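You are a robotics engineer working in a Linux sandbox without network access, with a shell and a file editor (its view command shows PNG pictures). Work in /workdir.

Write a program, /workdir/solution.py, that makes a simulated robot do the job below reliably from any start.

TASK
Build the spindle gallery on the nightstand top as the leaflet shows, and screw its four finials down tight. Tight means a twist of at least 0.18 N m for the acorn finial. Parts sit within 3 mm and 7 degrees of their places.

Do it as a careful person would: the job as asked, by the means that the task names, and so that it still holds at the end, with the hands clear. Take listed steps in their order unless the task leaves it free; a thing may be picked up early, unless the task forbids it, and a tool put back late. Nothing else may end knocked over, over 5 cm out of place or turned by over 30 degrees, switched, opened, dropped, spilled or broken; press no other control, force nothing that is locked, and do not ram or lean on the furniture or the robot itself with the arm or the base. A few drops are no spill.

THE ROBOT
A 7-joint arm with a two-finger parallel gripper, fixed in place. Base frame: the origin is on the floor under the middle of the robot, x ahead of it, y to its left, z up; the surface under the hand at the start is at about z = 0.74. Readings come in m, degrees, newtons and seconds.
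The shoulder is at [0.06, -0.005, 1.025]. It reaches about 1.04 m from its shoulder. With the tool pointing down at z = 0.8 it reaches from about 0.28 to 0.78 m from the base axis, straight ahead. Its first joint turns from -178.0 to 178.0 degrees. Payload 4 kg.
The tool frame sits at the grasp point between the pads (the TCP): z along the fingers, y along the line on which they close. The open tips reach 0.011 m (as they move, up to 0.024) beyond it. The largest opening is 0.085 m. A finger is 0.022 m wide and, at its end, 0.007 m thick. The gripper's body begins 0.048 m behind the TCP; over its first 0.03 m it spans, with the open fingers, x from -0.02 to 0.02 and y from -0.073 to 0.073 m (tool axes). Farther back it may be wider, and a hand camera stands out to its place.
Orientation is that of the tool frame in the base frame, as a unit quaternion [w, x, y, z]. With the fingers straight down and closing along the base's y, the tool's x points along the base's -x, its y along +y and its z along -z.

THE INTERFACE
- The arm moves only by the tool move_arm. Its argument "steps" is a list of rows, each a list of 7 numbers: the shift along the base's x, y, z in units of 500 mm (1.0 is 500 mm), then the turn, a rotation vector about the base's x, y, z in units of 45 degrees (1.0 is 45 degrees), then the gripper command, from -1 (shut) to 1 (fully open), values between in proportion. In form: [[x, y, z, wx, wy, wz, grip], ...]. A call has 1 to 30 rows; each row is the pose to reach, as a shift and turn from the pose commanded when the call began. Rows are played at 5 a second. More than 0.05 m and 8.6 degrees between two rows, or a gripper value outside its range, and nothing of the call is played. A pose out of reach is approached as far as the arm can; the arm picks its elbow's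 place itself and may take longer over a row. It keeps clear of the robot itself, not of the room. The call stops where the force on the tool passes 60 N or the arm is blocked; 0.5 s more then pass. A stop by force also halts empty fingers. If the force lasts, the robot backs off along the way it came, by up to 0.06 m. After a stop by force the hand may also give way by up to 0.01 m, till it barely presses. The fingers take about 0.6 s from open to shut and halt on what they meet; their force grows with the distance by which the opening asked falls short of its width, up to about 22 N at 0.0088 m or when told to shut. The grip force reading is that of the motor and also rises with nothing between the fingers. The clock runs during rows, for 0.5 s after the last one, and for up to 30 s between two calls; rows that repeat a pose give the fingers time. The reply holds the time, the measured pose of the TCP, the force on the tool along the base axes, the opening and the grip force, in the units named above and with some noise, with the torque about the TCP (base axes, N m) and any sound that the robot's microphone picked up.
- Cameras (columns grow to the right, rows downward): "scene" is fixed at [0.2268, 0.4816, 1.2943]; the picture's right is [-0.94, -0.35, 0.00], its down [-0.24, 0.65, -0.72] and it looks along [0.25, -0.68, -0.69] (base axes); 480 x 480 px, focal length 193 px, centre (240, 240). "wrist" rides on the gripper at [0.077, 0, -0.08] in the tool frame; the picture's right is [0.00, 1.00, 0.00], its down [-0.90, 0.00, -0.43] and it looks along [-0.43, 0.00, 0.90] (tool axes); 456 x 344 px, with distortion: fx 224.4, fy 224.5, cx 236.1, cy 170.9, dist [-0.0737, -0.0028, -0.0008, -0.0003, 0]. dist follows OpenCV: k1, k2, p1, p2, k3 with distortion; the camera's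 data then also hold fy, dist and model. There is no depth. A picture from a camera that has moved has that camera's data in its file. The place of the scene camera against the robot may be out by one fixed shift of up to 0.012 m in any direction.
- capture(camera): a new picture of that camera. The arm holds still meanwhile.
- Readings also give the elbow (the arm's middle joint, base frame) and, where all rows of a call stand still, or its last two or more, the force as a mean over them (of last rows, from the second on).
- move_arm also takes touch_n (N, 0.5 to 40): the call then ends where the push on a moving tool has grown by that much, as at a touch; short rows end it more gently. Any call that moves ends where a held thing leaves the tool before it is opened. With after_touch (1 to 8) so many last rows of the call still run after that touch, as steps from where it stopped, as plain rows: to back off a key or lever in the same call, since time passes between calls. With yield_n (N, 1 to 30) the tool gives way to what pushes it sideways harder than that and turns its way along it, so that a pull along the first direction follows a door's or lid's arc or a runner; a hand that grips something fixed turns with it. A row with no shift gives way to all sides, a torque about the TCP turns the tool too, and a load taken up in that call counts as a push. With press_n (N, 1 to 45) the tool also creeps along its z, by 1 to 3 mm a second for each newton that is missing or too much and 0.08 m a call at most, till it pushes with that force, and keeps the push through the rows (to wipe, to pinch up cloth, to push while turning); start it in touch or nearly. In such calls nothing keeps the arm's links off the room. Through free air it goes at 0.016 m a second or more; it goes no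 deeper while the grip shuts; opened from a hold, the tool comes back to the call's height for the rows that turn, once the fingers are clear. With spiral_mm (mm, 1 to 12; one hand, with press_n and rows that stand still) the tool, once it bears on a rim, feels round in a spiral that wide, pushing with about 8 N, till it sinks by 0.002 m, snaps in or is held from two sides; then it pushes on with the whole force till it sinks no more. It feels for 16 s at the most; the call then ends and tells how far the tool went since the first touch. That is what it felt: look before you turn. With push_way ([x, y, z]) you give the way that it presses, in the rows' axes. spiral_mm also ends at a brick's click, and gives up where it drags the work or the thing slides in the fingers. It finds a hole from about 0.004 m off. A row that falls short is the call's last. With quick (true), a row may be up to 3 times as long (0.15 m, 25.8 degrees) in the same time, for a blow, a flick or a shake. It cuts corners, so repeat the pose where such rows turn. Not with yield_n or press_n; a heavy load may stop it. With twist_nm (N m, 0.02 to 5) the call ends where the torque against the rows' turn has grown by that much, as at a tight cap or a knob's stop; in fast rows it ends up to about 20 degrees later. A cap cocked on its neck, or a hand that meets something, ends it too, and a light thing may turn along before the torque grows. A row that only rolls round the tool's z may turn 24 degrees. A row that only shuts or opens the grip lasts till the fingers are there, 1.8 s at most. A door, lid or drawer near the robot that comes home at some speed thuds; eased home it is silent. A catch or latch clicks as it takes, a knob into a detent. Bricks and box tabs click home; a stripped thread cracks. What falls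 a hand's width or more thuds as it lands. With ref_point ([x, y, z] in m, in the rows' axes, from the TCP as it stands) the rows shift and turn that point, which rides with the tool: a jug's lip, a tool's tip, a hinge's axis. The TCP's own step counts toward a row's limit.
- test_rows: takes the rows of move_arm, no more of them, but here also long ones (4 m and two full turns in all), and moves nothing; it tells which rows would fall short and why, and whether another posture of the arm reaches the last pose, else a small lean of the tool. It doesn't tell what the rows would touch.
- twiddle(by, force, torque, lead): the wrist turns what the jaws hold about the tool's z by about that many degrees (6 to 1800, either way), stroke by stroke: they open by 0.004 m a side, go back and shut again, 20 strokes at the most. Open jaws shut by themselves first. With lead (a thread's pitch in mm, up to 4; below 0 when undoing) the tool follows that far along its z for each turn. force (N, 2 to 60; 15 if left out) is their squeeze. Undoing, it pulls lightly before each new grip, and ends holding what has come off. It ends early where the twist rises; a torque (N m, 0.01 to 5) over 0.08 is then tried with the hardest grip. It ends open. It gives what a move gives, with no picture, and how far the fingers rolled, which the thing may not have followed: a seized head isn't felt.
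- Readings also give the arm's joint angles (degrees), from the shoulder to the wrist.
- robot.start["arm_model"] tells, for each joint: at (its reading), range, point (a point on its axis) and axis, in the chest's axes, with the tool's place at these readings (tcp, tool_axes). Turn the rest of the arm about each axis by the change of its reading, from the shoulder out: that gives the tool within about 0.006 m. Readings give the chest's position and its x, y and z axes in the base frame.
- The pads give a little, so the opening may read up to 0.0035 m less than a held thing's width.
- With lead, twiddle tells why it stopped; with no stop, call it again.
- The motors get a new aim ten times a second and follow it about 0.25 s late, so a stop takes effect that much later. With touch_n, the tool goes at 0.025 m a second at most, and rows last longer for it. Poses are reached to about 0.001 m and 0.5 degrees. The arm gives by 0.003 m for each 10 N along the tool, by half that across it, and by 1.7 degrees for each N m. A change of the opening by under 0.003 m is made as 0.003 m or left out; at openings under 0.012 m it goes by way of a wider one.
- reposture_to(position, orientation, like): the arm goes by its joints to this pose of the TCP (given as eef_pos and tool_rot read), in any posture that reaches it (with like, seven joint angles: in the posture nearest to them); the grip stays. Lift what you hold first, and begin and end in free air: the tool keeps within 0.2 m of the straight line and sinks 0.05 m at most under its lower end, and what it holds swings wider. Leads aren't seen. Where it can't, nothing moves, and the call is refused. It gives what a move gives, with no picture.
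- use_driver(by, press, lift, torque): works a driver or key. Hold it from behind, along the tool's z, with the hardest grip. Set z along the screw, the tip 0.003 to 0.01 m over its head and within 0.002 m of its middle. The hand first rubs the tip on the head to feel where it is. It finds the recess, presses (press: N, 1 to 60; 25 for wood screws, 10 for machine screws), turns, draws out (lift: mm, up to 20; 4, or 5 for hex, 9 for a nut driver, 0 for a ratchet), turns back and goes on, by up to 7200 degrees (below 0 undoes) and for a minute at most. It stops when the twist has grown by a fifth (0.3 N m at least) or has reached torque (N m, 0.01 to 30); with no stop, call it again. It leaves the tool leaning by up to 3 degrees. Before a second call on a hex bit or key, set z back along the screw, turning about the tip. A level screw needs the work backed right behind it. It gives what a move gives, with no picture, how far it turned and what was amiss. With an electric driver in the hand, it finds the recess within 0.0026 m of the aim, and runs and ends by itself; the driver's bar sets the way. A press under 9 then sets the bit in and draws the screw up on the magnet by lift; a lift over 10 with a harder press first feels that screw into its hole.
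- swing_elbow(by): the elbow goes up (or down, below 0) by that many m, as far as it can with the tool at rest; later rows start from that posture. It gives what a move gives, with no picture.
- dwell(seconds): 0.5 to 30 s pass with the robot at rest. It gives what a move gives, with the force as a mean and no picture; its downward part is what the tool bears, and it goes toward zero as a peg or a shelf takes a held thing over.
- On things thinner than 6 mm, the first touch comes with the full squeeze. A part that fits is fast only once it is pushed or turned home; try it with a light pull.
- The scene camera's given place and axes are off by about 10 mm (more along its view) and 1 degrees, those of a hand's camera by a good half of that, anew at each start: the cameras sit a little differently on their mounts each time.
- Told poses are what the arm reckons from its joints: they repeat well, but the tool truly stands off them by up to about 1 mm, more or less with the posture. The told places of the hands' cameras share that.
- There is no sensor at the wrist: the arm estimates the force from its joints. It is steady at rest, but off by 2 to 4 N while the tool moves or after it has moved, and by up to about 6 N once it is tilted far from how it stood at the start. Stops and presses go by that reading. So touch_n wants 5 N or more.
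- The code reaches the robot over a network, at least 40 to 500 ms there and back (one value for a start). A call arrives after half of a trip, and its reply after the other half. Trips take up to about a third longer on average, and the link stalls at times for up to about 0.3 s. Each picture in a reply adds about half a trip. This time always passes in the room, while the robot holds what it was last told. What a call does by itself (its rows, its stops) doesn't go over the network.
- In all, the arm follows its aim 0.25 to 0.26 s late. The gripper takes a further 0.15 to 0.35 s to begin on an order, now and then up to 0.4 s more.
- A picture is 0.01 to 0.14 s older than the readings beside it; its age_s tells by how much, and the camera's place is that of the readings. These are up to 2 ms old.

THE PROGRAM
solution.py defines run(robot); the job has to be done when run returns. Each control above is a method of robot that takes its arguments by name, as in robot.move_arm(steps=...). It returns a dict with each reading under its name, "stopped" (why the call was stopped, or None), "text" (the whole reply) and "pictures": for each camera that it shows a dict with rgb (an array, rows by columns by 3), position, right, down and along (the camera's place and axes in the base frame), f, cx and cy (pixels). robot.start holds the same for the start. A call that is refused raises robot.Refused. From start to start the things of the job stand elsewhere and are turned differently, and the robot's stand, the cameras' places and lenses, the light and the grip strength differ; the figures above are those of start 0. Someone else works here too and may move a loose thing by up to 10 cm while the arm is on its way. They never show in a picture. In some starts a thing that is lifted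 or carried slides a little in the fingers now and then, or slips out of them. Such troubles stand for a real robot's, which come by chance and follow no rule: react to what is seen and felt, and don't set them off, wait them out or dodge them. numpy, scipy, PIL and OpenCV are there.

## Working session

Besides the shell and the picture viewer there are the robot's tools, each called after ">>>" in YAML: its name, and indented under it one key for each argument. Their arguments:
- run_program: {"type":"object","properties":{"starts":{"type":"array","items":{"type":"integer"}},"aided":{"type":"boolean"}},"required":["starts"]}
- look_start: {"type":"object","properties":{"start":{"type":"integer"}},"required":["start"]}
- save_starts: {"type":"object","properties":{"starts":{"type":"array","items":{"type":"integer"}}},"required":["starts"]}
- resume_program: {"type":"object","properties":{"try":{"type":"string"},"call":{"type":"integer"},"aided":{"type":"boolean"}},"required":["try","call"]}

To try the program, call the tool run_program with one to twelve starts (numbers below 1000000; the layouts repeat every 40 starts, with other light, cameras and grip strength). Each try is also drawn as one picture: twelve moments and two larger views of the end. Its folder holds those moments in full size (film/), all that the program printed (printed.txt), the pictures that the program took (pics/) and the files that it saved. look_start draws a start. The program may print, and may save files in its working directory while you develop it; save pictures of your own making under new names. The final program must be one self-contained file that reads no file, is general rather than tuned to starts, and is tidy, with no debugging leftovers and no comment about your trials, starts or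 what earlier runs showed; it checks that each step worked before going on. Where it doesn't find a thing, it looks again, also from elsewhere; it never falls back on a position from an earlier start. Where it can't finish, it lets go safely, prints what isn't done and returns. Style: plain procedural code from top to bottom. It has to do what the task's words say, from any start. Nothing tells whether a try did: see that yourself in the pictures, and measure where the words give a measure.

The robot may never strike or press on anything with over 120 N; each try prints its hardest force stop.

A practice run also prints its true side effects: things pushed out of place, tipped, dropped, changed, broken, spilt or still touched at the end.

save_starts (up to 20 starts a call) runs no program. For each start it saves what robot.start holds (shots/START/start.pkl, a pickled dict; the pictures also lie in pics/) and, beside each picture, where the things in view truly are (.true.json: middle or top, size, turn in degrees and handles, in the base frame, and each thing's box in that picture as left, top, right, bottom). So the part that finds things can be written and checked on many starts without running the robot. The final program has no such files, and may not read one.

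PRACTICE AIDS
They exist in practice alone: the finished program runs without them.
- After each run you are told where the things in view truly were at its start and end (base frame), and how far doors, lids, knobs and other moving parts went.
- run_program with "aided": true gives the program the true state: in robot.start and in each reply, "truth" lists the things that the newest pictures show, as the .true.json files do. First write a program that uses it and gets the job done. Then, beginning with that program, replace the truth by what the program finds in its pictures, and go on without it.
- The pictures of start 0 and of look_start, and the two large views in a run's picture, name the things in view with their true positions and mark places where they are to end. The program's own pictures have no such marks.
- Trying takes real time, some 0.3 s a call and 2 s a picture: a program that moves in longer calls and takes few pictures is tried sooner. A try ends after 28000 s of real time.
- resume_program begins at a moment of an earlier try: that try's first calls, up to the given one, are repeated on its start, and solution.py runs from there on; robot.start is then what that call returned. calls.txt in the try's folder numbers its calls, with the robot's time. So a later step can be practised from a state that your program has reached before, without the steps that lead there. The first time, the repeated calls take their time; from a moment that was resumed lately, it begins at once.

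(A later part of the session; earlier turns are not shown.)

```bash
cd /workdir && ls -la . dev runs && cat dev/base.py && cat dev/geo.py
```

```text
.:
total 36
drwxr-xr-x  7 agent agent 4096 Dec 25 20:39 .
drwxr-xr-x 22 root  root  4096 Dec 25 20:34 ..
drwxr-xr-x  2 agent agent 4096 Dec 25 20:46 dev
drwxr-xr-x  2 agent agent 4096 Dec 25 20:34 pics
drwxr-xr-x 13 agent agent 4096 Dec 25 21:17 runs
drwxr-xr-x 42 agent agent 4096 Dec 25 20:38 shots
-rw-r--r--  1 agent agent 6104 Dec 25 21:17 solution.py
drwxr-xr-x  3 agent agent 4096 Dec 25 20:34 start0

dev:
total 23860
drwxr-xr-x 2 agent agent    4096 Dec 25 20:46 .
drwxr-xr-x 7 agent agent    4096 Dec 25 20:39 ..
-rw-r--r-- 1 agent agent    2951 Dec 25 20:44 ba.py
-rw-r--r-- 1 agent agent    4923 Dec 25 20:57 base.py
-rw-r--r-- 1 agent agent    1700 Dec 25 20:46 geo.py
-rw-r--r-- 1 agent agent 3728211 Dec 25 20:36 m_scene_0.png
-rw-r--r-- 1 agent agent 3702890 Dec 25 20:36 m_scene_10.png
-rw-r--r-- 1 agent agent 2328705 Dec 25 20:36 m_wrist_0.png
-rw-r--r-- 1 agent agent 2281726 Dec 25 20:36 m_wrist_10.png
-rw-r--r-- 1 agent agent     573 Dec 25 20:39 mk.py
-rw-r--r-- 1 agent agent    1145 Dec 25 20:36 mont.py
-rw-r--r-- 1 agent agent 2182993 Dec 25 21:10 o.png
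-rw-r--r-- 1 agent agent  698378 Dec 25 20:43 o2.png
-rw-r--r-- 1 agent agent 4608924 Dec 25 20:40 or0.png
-rw-r--r-- 1 agent agent 4840061 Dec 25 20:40 or1.png
-rw-r--r-- 1 agent agent    1011 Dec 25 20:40 ortho.py
-rw-r--r-- 1 agent agent     979 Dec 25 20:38 stats.py

runs:
total 52
drwxr-xr-x 13 agent agent 4096 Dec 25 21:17 .
drwxr-xr-x  7 agent agent 4096 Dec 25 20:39 ..
drwxr-xr-x  3 agent agent 4096 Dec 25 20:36 002_start1
drwxr-xr-x  4 agent agent 4096 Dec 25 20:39 004_start0
drwxr-xr-x  4 agent agent 4096 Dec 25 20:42 005_start0
drwxr-xr-x  4 agent agent 4096 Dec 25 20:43 006_start0
drwxr-xr-x  4 agent agent 4096 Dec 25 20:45 007_start0
drwxr-xr-x  4 agent agent 4096 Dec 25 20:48 008_start0
drwxr-xr-x  4 agent agent 4096 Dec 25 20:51 009_start0
drwxr-xr-x  4 agent agent 4096 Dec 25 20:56 010_start0
drwxr-xr-x  4 agent agent 4096 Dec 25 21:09 011_start0
drwxr-xr-x  4 agent agent 4096 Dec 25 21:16 012_start0
drwxr-xr-x  4 agent agent 4096 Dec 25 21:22 013_start0
import numpy as np, cv2, pickle, time
from scipy.spatial.transform import Rotation as Ro
np.set_printoptions(precision=4,suppress=True,linewidth=200)
S={}
def quat2R(q): return Ro.from_quat([q[1],q[2],q[3],q[0]]).as_matrix()
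def R2quat(R):
    q=Ro.from_matrix(R).as_quat(); return [float(q[3]),*map(float,q[:3])]
def down(yaw=0,pitch=0,roll=0):
    # yaw: direction of the tool's x (camera side); pitch>0: fingers lean towards the camera side
    return Ro.from_euler('z',yaw,degrees=True).as_matrix()@np.diag([1.,-1,-1])@Ro.from_euler('yx',[pitch,roll],degrees=True).as_matrix()
def take(r):
    S['r']=r; S['p']=np.array(r['eef_pos']); S['R']=quat2R(r['tool_rot']); return r
def init(robot):
    S['robot']=robot; take(robot.start); S['g']=1.0; S['log']=[]
def brief(r):
    return f"t={r['clock']} p={r['eef_pos']} q={r['tool_rot']} F={r['wrist_force']} M={r['moment']} o={r['opening']} g={r['grip_force']} j={r['joint angles']} st={r['stopped']}"
def go(p=None,R=None,g=None,step=0.045,hold=0,**kw):
    p=S['p'] if p is None else np.array(p,float); R=S['R'] if R is None else R; g=S['g'] if g is None else g
    d=p-S['p']; w=Ro.from_matrix(R@S['R'].T).as_rotvec(degrees=True)
    n=max(1,int(np.ceil(max(np.linalg.norm(d)/step,np.linalg.norm(w)/8))))
    k=int(np.ceil((n+hold)/30)); m=int(np.ceil(n/k))
    for j in range(k):
        rows=[[*(d/k*(i+1)/m/0.5),*(w/k*(i+1)/m/45),g] for i in range(m)]
        if j==k-1: rows+=[rows[-1]]*hold
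        r=S['robot'].move_arm(steps=[[float(x) for x in a] for a in rows],**kw)
    S['g']=g
    return take(r)
def err(p,R): return (S['p']-p)*1000, Ro.from_matrix(S['R']@R.T).as_rotvec(degrees=True).round(2)
def snap(name,cam='wrist'):
    r=S['robot'].capture(camera=cam)
    S['log'].append((name,r['pictures'][cam],{k:v for k,v in S['r'].items() if k!='pictures'},r.get('truth')))
    return r
def dump(): pickle.dump(S['log'],open('log.pkl','wb'))
def lookat(t,dist,yaw,pitch=25.5):
    R=down(yaw,pitch)
    c=np.array(t)-R@np.array([-0.43,0,0.903])*dist
    return c-R@np.array([0.077,0,-0.08]),R
def repost(p,R,like):
    return take(S['robot'].reposture_to(position=[float(x) for x in p],orientation=R2quat(R),like=like))
OFF=np.array([-0.00045,0.0006,0.00045])
def G(w): return float(np.clip(w/0.0852*2-1,-1,1))
def rel(d,n=1,g=None,hold=0,w=(0,0,0),**kw):
    g=S['g'] if g is None else g; S['g']=g
    d=np.array(d,float);w=np.array(w,float)
    rows=[[*map(float,d*(i+1)/n/0.5),*map(float,w*(i+1)/n/45),g] for i in range(n)]; rows+=[rows[-1]]*hold
    return take(S['robot'].move_arm(steps=rows,**kw))
def fine(p,R,tol=0.00025):
    p=np.array(p)-OFF
    go(p,R)
    for i in range(8):
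        e=p-S['p']
        if np.linalg.norm(e[:2])<tol: break
        rel([e[0]*0.6,e[1]*0.6,e[2]+(0.0007 if i%2 else -0.0007)])
    return i,((S['p']-p)*1000).round(1)
def bpt(x,y,z): return Ro.from_euler('z',-94.32,degrees=True).apply([x,y,0])+[.4922,.1104,z]
def sh(r): return f"z={r['eef_pos'][2]+OFF[2]:.4f} xy={r['eef_pos'][:2]} F={r['wrist_force']} M={r['moment']} o={r['opening']} g={r['grip_force']} st={r['stopped']} {r.get('sound','')}"
def truth(r,name): return [(t['centre'],t['tilt'],t['yaw']) for t in r['truth'] if t['name']==name]
def orth(M):
    u,s,v=np.linalg.svd(M);return u@v
def cam(c,dC=(6.776,2.572,5.452),dR=(.477,.743,-.016)):
    R=orth(np.c_[c['right'],c['down'],c['along']]);C=c['position']+R@np.array(dC)/1000
    return C,R@Ro.from_rotvec(dR,degrees=True).as_matrix()
def proj(c,P,**k):
    C,R=cam(c,**k)
    d=(np.asarray(P)-C)@R; x=d[...,0]/d[...,2];y=d[...,1]/d[...,2]
    k1,k2,p1,p2,k3=c['dist'];r=x*x+y*y;s=1+k1*r+k2*r*r
    x,y=x*s+2*p1*x*y+p2*(r+2*x*x),y*s+p1*(r+2*y*y)+2*p2*x*y
    return np.stack([c['cx']+c['f']*x,c['cy']+c['fy']*y],-1)
def hole(c,P):
    X,Y=np.meshgrid(np.arange(-8,8.1,.25),np.arange(-8,8.1,.25))
    uv=proj(c,np.array(P)+np.dstack([X,Y,X*0])/1000).astype('f4')
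    g=cv2.remap(c['rgb'][:,:,0].astype('f4'),uv[...,0],uv[...,1],cv2.INTER_LINEAR)
    m=g<0.55*np.median(g); n,lab,st,ce=cv2.connectedComponentsWithStats(m.astype('u1'))
    j=1+np.argmin(np.linalg.norm(ce[1:]-32,axis=1)+100*(st[1:,4]<150)); m=lab==j
    return np.array(P)+np.array([X[m].mean(),Y[m].mean(),0])/1000
def pic(n='p'): return snap(n)['pictures']['wrist']
def hop(p,R,z=0.92,g=None):
    go([*S['p'][:2],max(z,S['p'][2])]); go([*p[:2],z],R,g); go(p,R)
def yawof(d): return np.degrees(np.arctan2(d[1],d[0]))
def blob(c,P):
    X,Y=np.meshgrid(np.arange(-22,22.1,.25),np.arange(-22,22.1,.25))
    uv=proj(c,np.array(P)+np.dstack([X,Y,X*0])/1000).astype('f4')
    g=cv2.remap(c['rgb'].astype('f4'),uv[...,0],uv[...,1],cv2.INTER_LINEAR)
    m=(g[...,0]-g[...,1])/(g.sum(2)+5)>0.03; n,lab,st,ce=cv2.connectedComponentsWithStats(m.astype('u1'))
    j=1+np.argmax(st[1:,4]); m=lab==j
    (x,y),r=cv2.minEnclosingCircle(np.c_[X[m],Y[m]].astype('f4')); print('r',r,x-X[m].mean(),y-Y[m].mean())
    return np.array(P)+np.array([x,y,0])/1000
import pickle,numpy as np,cv2
from scipy.spatial.transform import Rotation as Ro
np.set_printoptions(precision=4,suppress=True,linewidth=200)
def orth(M):
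    u,s,v=np.linalg.svd(M);return u@v
def cam(c,dC=(6.776,2.572,5.452),dR=(.477,.743,-.016)):
    R=orth(np.c_[c['right'],c['down'],c['along']]);C=c['position']+R@np.array(dC)/1000
    return C,R@Ro.from_rotvec(dR,degrees=True).as_matrix()
def proj(c,P,**k):
    C,R=cam(c,**k)
    d=(np.asarray(P)-C)@R; x=d[...,0]/d[...,2];y=d[...,1]/d[...,2]
    k1,k2,p1,p2,k3=c['dist'];r=x*x+y*y;s=1+k1*r+k2*r*r
    x,y=x*s+2*p1*x*y+p2*(r+2*x*x),y*s+p1*(r+2*y*y)+2*p2*x*y
    return np.stack([c['cx']+c['f']*x,c['cy']+c['fy']*y],-1)
def ray(c,u,**k):
    C,R=cam(c,**k);K=np.array([[c['f'],0,c['cx']],[0,c['fy'],c['cy']],[0,0,1]])
    x=cv2.undistortPoints(np.array([[u]],float),K,c['dist'])[0,0];return C,R@[*x,1]
def rect(c,o,ex,ey,xr,yr,s=8,gam=0.7,grid=10,**k):
    X,Y=np.meshgrid(np.arange(xr[0],xr[1],1/s),np.arange(yr[1],yr[0],-1/s))
    uv=proj(c,np.array(o)+(X[...,None]*np.array(ex)+Y[...,None]*np.array(ey))/1000,**k).astype('f4')
    im=cv2.remap(c['rgb'][:,:,::-1].copy(),uv[...,0],uv[...,1],cv2.INTER_CUBIC)
    im=((im/255.)**gam*255).astype('u1')
    for x in range(xr[0],xr[1]):
        for y in range(yr[0]+1,yr[1]+1):
            if x%5==0 and y%5==0: cv2.circle(im,((x-xr[0])*s,(yr[1]-y)*s),2 if x%10==0 and y%10==0 else 1,(255,0,0) if x else (0,0,255),-1)
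    for y in range(yr[0]+1,yr[1]+1):
        if y%10==0: cv2.putText(im,str(y),(0,(yr[1]-y)*s+4),0,.45,(255,255,255),1)
    return im
def side(c,o,xr,yr,**k):
    C,R=cam(c);d=np.array(o)-C;e=np.array([d[1],-d[0],0]);e/=np.linalg.norm(e)
    return rect(c,o,e,[0,0,1],xr,yr,**k)
```

```bash
cd /workdir && cat dev/ba.py && cat dev/mk.py && cat dev/ortho.py && cat dev/stats.py
```

```text
import pickle,numpy as np,cv2,sys
from scipy.spatial.transform import Rotation as Ro
from scipy.optimize import least_squares
np.set_printoptions(precision=3,suppress=True,linewidth=200)
L=[l for l in pickle.load(open(sys.argv[1],'rb')) if l[0]=='cal']
top=[t for t in L[0][3] if t['name']=='nightstand top'][0]
H=np.array([[x,0.072,0] for x in (-.09,-.045,0,.045,.09)]+[[x,y,0] for x in (-.135,.135) for y in(-.024,.024)])
def proj(c,C,R,P,k=np.zeros(4)):
    d=(P-C)@R; x=d[:,0]/d[:,2];y=d[:,1]/d[:,2]
    k1,k2,p1,p2,k3=c['dist'];k1=k1+k[3];r=x*x+y*y;s=1+k1*r+k2*r*r
    x,y=x*s+2*p1*x*y+p2*(r+2*x*x),y*s+p1*(r+2*y*y)+2*p2*x*y
    return np.c_[c['cx']+k[1]+(c['f']+k[0])*x,c['cy']+k[2]+(c['fy']+k[0])*y]
def orth(M):
    u,s,v=np.linalg.svd(M);return u@v
def cam(c): return np.array(c['position']),orth(np.c_[c['right'],c['down'],c['along']])
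a=np.arcsin(0.4305);M=np.array([[0,1,0],[-np.cos(a),0,-np.sin(a)],[-np.sin(a),0,np.cos(a)]]).T
def cam2(r):
    q=r['tool_rot'];R=Ro.from_quat([q[1],q[2],q[3],q[0]]).as_matrix()
    return np.array(r['eef_pos'])+R@[0.077,0,-0.0804],R@M
def world(b,Hh=H): return Hh@Ro.from_euler('z',b[3]).as_matrix().T+b[:3]
b0=np.array([*top['centre'][:2],0.757,np.radians(top['yaw'])])
obs=[]
for n,c,r,t in L:
    g=c['rgb'][:,:,0].astype('f4'); bg=cv2.medianBlur(c['rgb'][:,:,0].copy(),31).astype('f4')
    m=(g<0.62*bg).astype('u1'); nn,lab,st,ce=cv2.connectedComponentsWithStats(m)
    uv=proj(c,*cam(c),world(b0)); o=[]
    for i,p in enumerate(uv):
        d=np.linalg.norm(ce-p,axis=1); d[(st[:,4]>200)|(st[:,4]<8)]=99; j=d.argmin()
        if d[j]<14:
            mk=cv2.dilate((lab==j).astype('u1'),np.ones((3,3)))>0; ring=(cv2.dilate(mk.astype('u1'),np.ones((3,3)))>0)&~mk
            if g[ring].min()<0.7*np.median(g[ring]): continue
            w=np.clip((0.85-g/np.median(g[ring]))/0.35,0,1)*mk
            yy,xx=np.nonzero(mk); w=w[mk]; o.append((i,(xx*w).sum()/w.sum(),(yy*w).sum()/w.sum()))
    obs.append(np.array(o))
for mode in ('cam','eef','mix'):
  for free in (0,1):
    def res(x,det=False):
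        out=[]
        Hh=H.copy(); 
        if free: Hh[:,:2]+=x[14:32].reshape(9,2)
        for (n,c,r,t),o in zip(L,obs):
            C,R=cam(c) if mode=='cam' else cam2(r) if mode=='eef' else (cam2(r)[0],cam(c)[1])
            C=C+R@x[4:7];R=R@Ro.from_rotvec(x[7:10]).as_matrix()
            out.append((proj(c,C,R,world(x[:4],Hh)[o[:,0].astype(int)],x[10:14]*free)-o[:,1:]))
        if det: return out
        return np.r_[np.concatenate(out).ravel(),x[14:]*100]
    s=least_squares(res,np.r_[b0,np.zeros(28)],x_scale='jac',loss='soft_l1',f_scale=0.5)
    x=s.x;print(mode,free,'rms',np.sqrt(np.mean(np.concatenate(res(x,1))**2)).round(3),'board',x[:3]*1000,np.degrees(x[3]),'dC',x[4:7]*1000,'dR',np.degrees(x[7:10]),x[10:14])
    if free: print((x[14:].reshape(9,2)*1000).T)
    print('  per-view mean',np.array([o.mean(0) for o in res(x,1)]).T.round(2),'sd',np.mean([o.std(0) for o in res(x,1)]))
import sys,cv2,numpy as np
out=sys.argv[1]; sc=float(sys.argv[2]); nc=int(sys.argv[3]); fs=sys.argv[4:]
ims=[]
for f in fs:
    im=cv2.resize(cv2.imread(f),None,fx=sc,fy=sc,interpolation=cv2.INTER_CUBIC if sc>1 else cv2.INTER_AREA)
    cv2.putText(im,f.split('/')[-1][:-4],(3,14),0,0.5,(0,0,255),1); ims.append(im)
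H=max(i.shape[0] for i in ims);W=max(i.shape[1] for i in ims)
ims=[cv2.copyMakeBorder(i,0,H-i.shape[0],0,W-i.shape[1],0) for i in ims]
while len(ims)%nc: ims.append(ims[0]*0)
cv2.imwrite(out,np.vstack([np.hstack(ims[i:i+nc]) for i in range(0,len(ims),nc)]))
import pickle, numpy as np, cv2, json
def proj(c,P):
    d=P-c['position']; x=d@c['right'];y=d@c['down'];z=d@c['along']
    x=x/z;y=y/z
    if 'dist' in c:
        k1,k2,p1,p2,k3=c['dist'];r=x*x+y*y;s=1+k1*r+k2*r*r
        x,y=x*s+2*p1*x*y+p2*(r+2*x*x),y*s+p1*(r+2*y*y)+2*p2*x*y
        x[r>2.5]=1e3
    x[z<0]=1e3
    return (c['cx']+c['f']*x).astype('f4'),(c['cy']+c.get('fy',c['f'])*y).astype('f4')
ims=[]
for s in range(40):
    d=pickle.load(open(f'shots/{s}/start.pkl','rb'))
    res=0.0034
    X,Y=np.meshgrid(np.arange(1.1,-0.2,-res),np.arange(1.0,-0.6,-res),indexing='ij')
    P=np.dstack([X,Y,X*0+0.745])
    c=d['pictures']['scene'];u,v=proj(c,P)
    im=cv2.remap(c['rgb'][:,:,::-1].copy(),u,v,cv2.INTER_LINEAR)
    o=(int(1.0/res),int(1.1/res))
    for r in (0.28,0.78): cv2.circle(im,o,int(r/res),(0,255,255),1)
    cv2.putText(im,str(s),(5,25),0,1,(0,0,255),2)
    ims.append(im)
for g in (0,1):
    cv2.imwrite(f'dev/or{g}.png',np.vstack([np.hstack(ims[g*20+i*4:g*20+i*4+4]) for i in range(5)]))
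import pickle, numpy as np, cv2, json
from scipy.spatial.transform import Rotation as Ro
np.set_printoptions(precision=3,suppress=True,linewidth=200)
for s in range(40):
    d=pickle.load(open(f'shots/{s}/start.pkl','rb'))
    T={}
    for cam in ['scene','wrist']:
        for t in json.load(open(f'shots/{s}/pics/000_{cam}.true.json'))['things']:
            T[(t['name'],tuple(t['centre']))]=t
    q=d['tool_rot'];R=Ro.from_quat([q[1],q[2],q[3],q[0]]).as_matrix()
    w=d['pictures']['wrist']
    top=[t for k,t in T.items() if k[0]=='nightstand top'][0]
    sp=np.array([t['centre'] for k,t in T.items() if k[0]=='turned spindle'])
    po=np.array([t['centre'] for k,t in T.items() if k[0]=='corner post'])
    print(s,R.T@(w['position']-d['eef_pos']),R.T@w['along'],R.T@w['right'],w['f'],w['cx'],w['cy'],w['dist'][:2],w['rgb'].shape[:2],'top',top['centre'][:2],top['yaw'],'sp r',np.hypot(*sp[:,:2].T).max().round(2),'po r',np.hypot(*po[:,:2].T).round(2), top['foot_top_z'])
```

View /workdir/dev/or0.png

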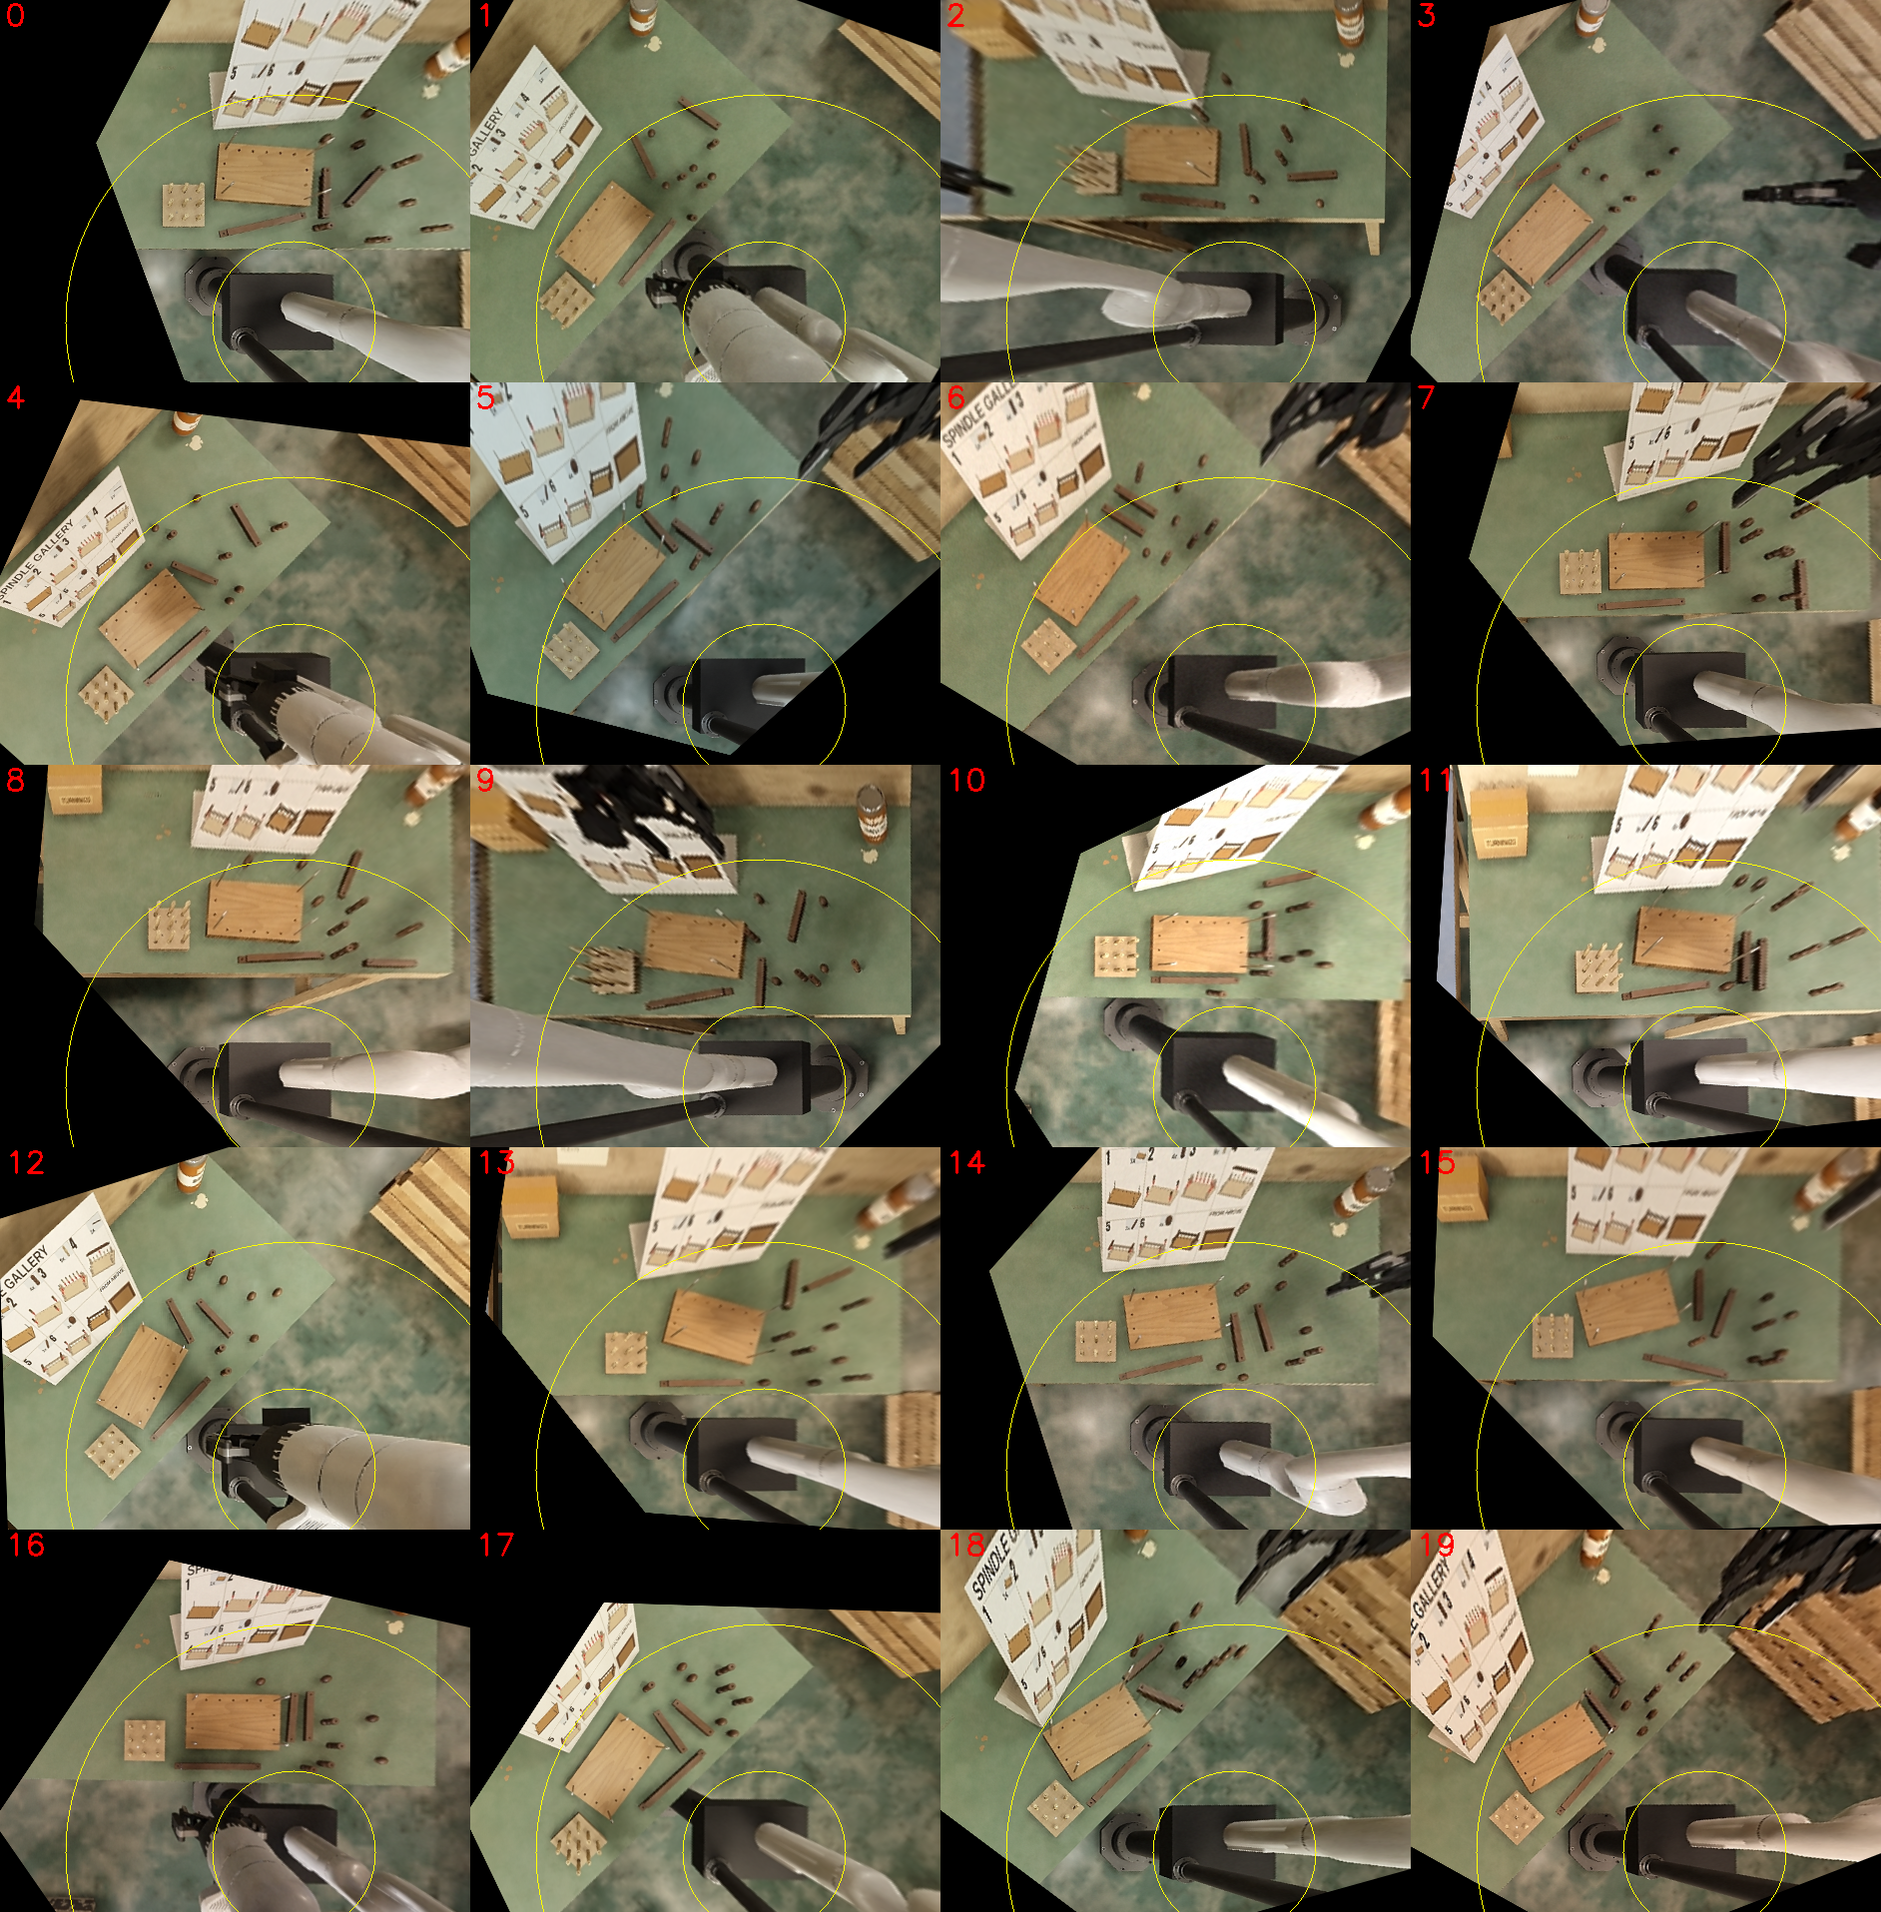

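View /workdir/dev/m_wrist_0.png

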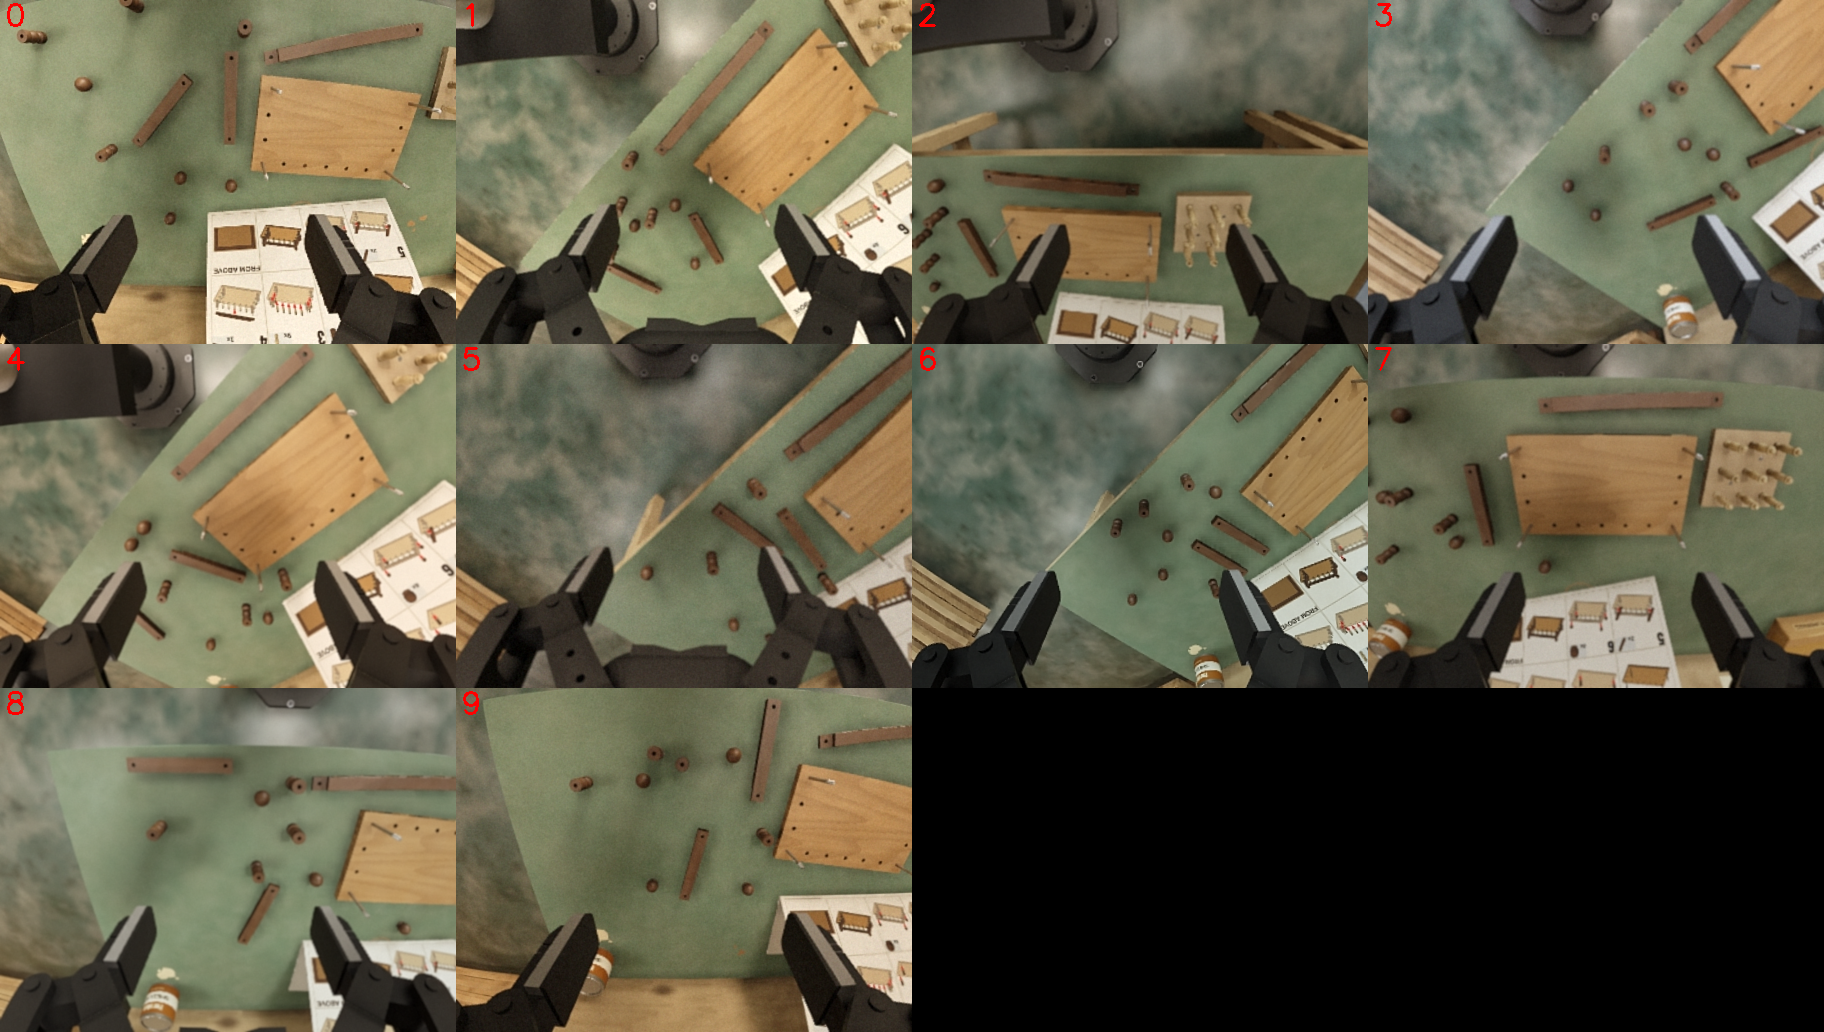

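```bash
cd /workdir && python3 -c "
import pickle,numpy as np
np.set_printoptions(precision=4,suppress=True,linewidth=200)
d=pickle.load(open('shots/3/start.pkl','rb'))
for k,v in d.items():
    if k=='pictures':
        for c,p in v.items(): print(c,{a:b for a,b in p.items() if a!='rgb'})
    else: print(k,v)
"; cat shots/3/pics/000_scene.true.json | head -c 2500
```

```text
stopped None
text clock: 0.0
eef_pos: [0.4212, 0.185, 1.1021]
tool_rot: [0.001, 0.0, 1.0, 0.0]
wrist_force: [0.0, 0.0, 0.0]
moment: [0.0, 0.0, 0.0]
opening: 0.0851
grip_force: 0.0
joint angles: [4.8, 14.9, -29.8, 80.9, 7.4, 86.0, 145.7]
elbow: [0.165, 0.003, 1.432]
chest position: [-0.0001, 0.0001, 1.0248]
chest axes: [[1.0, 0.0004, 0.0], [-0.0004, 1.0, 0.0], [0.0, 0.0, 1.0]]
clock 0.0
eef_pos [0.4212, 0.185, 1.1021]
tool_rot [0.001, 0.0, 1.0, 0.0]
wrist_force [0.0, 0.0, 0.0]
moment [0.0, 0.0, 0.0]
opening 0.0851
grip_force 0.0
joint angles [4.8, 14.9, -29.8, 80.9, 7.4, 86.0, 145.7]
elbow [0.165, 0.003, 1.432]
chest position [-0.0001, 0.0001, 1.0248]
chest axes [[1.0, 0.0004, 0.0], [-0.0004, 1.0, 0.0], [0.0, 0.0, 1.0]]
scene {'position': array([0.3966, 0.6367, 1.4496]), 'right': array([-0.9688,  0.248 ,  0.    ]), 'down': array([ 0.2135,  0.8337, -0.5093]), 'along': array([-0.1263, -0.4934, -0.8606]), 'f': 202.6, 'cx': 240.0, 'cy': 240.0, 'age_s': 0.048}
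wrist {'position': array([0.344 , 0.1857, 1.1824]), 'right': array([ 0.0013,  1.    , -0.0001]), 'down': array([ 0.9026, -0.0011,  0.4306]), 'along': array([ 0.4306, -0.0007, -0.9026]), 'f': 224.4, 'cx': 236.1, 'cy': 170.9, 'fy': 224.5, 'dist': array([-0.0737, -0.0028, -0.0008, -0.0003,  0.    ]), 'model': 'radial', 'age_s': 0.041}
arm_model {'at': [4.77, 14.92, -29.81, 80.92, 7.38, 86.01, 145.73], 'range': [[-175.0, 175.0], [-126.0, 126.0], [-175.0, 175.0], [2.0, 145.0], [-175.0, 175.0], [-117.0, 117.0], [-175.0, 175.0]], 'point': [[0.06, 0.0, -0.1284], [0.0604, -0.0054, 0.0], [0.115, -0.0072, 0.2033], [0.1654, 0.0026, 0.4074], [0.3338, 0.1248, 0.394], [0.4211, 0.1845, 0.3868], [0.4212, 0.1847, 0.2194]], 'axis': [[0.0, 0.0, 1.0], [-0.0832, 0.9965, 0.0], [-0.2566, -0.0214, -0.9663], [-0.5509, 0.8247, 0.128], [-0.8247, -0.5615, 0.0681], [-0.5628, 0.8266, -0.0001], [-0.0013, -0.0008, 1.0]], 'slides': [False, False, False, False, False, False, False], 'tcp': [0.4214, 0.1849, 0.0773], 'tool_axes': [[-1.0, 0.0004, -0.0013], [0.0004, 1.0, 0.0008], [0.0013, 0.0008, -1.0]]}
{"time_s": 0.0, "things": [{"name": "nightstand top", "centre": [0.295, 0.553, 0.787], "size": [0.31, 0.184, 0.094], "yaw": -42.0, "tilt": 0, "foot_top_z": [0.74, 0.834], "box": [207, 277, 318, 380]}, {"name": "corner post", "centre": [0.422, 0.262, 0.765], "size": [0.022, 0.021, 0.05], "yaw": 44.0, "tilt": 0, "foot_top_z": [0.74, 0.79], "box": [206, 247, 213, 258]}, {"name": "corner post", "centre": [0.594, 0.457, 0.765], "size": [0.022, 0.021, 0.05], "yaw": 145.0, "tilt": 0, "foot_top_z": [0.74, 0.79], "box": [161, 310, 172, 320]}, {"name": "corner post", "centre": [0.511, 0.186, 0.765], "size": [0.022, 0.021, 0.05], "yaw": 25.0, "tilt": 0, "foot_top_z": [0.74, 0.79], "box": [180, 235, 188, 246]}, {"name":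 "corner post", "centre": [0.385, 0.313, 0.765], "size": [0.022, 0.021, 0.05], "yaw": -179.0, "tilt": 0, "foot_top_z": [0.74, 0.79], "box": [218, 257, 225, 268]}, {"name": "turned spindle", "centre": [0.017, 0.682, 0.783], "size": [0.013, 0.013, 0.063], "yaw": -45.0, "tilt": 0, "foot_top_z": [0.751, 0.814], "box": [357, 340, 371, 346]}, {"name": "turned spindle", "centre": [0.049, 0.651, 0.783], "size": [0.013, 0.013, 0.063], "yaw": -45.0, "tilt": 0, "foot_top_z": [0.751, 0.814], "box": [343, 332, 355, 338]}, {"name": "turned spindle", "centre": [0.081, 0.619, 0.783], "size": [0.013, 0.013, 0.063], "yaw": -45.0, "tilt": 0, "foot_top_z": [0.751, 0.814], "box": [330, 323, 340, 330]}, {"name": "turned spindle", "centre": [0.049, 0.714, 0.783], "size": [0.013, 0.013, 0.063], "yaw": -45.0, "tilt": 0, "foot_top_z": [0.751, 0.814], "box": [353, 356, 367, 361]}, {"name": "turned spindle", "centre": [0.081, 0.682, 0.783], "size": [0.013, 0.013, 0.063], "yaw": -45.0, "tilt": 0, "foot_top_z": [0.751, 0.814], "box": [339, 346, 351, 352]}, {"name": "turned spindle", "centre": [0.113, 0.651, 0.783], "size": [0.013, 0.013, 0.063], "yaw": -45.0, "tilt": 0, "foot_top_z": [0.751, 0.814], "box": [325, 337, 336, 343]}, {"name": "turned spindle", "centre": [0.081, 0.746, 0.783], "size": [0.013, 0.013, 0.063], "yaw": -45.0, "tilt": 0, "foot_top_z": [0.751, 0.814], "box": [349, 371, 363, 377]}, {"name": "turned spindle", "centre": [0.113, 0.714, 0.783], "size": [0.013, 0.013, 0.063], "yaw": -45.0, "tilt": 0, "foot_top_z": [0.751, 0.814], "box": [334, 361, 346, 367]}, {"name": "turned spindle", "centre": [0.145, 0.682, 0.783], "size": [0.013, 0.013, 0.063], "yaw": -45.0, "tilt": 0, "foot_top_z": [0.751, 0.814], "box": [320, 352, 331, 358]}, {"name": "long rail", "centre": [0.2
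```

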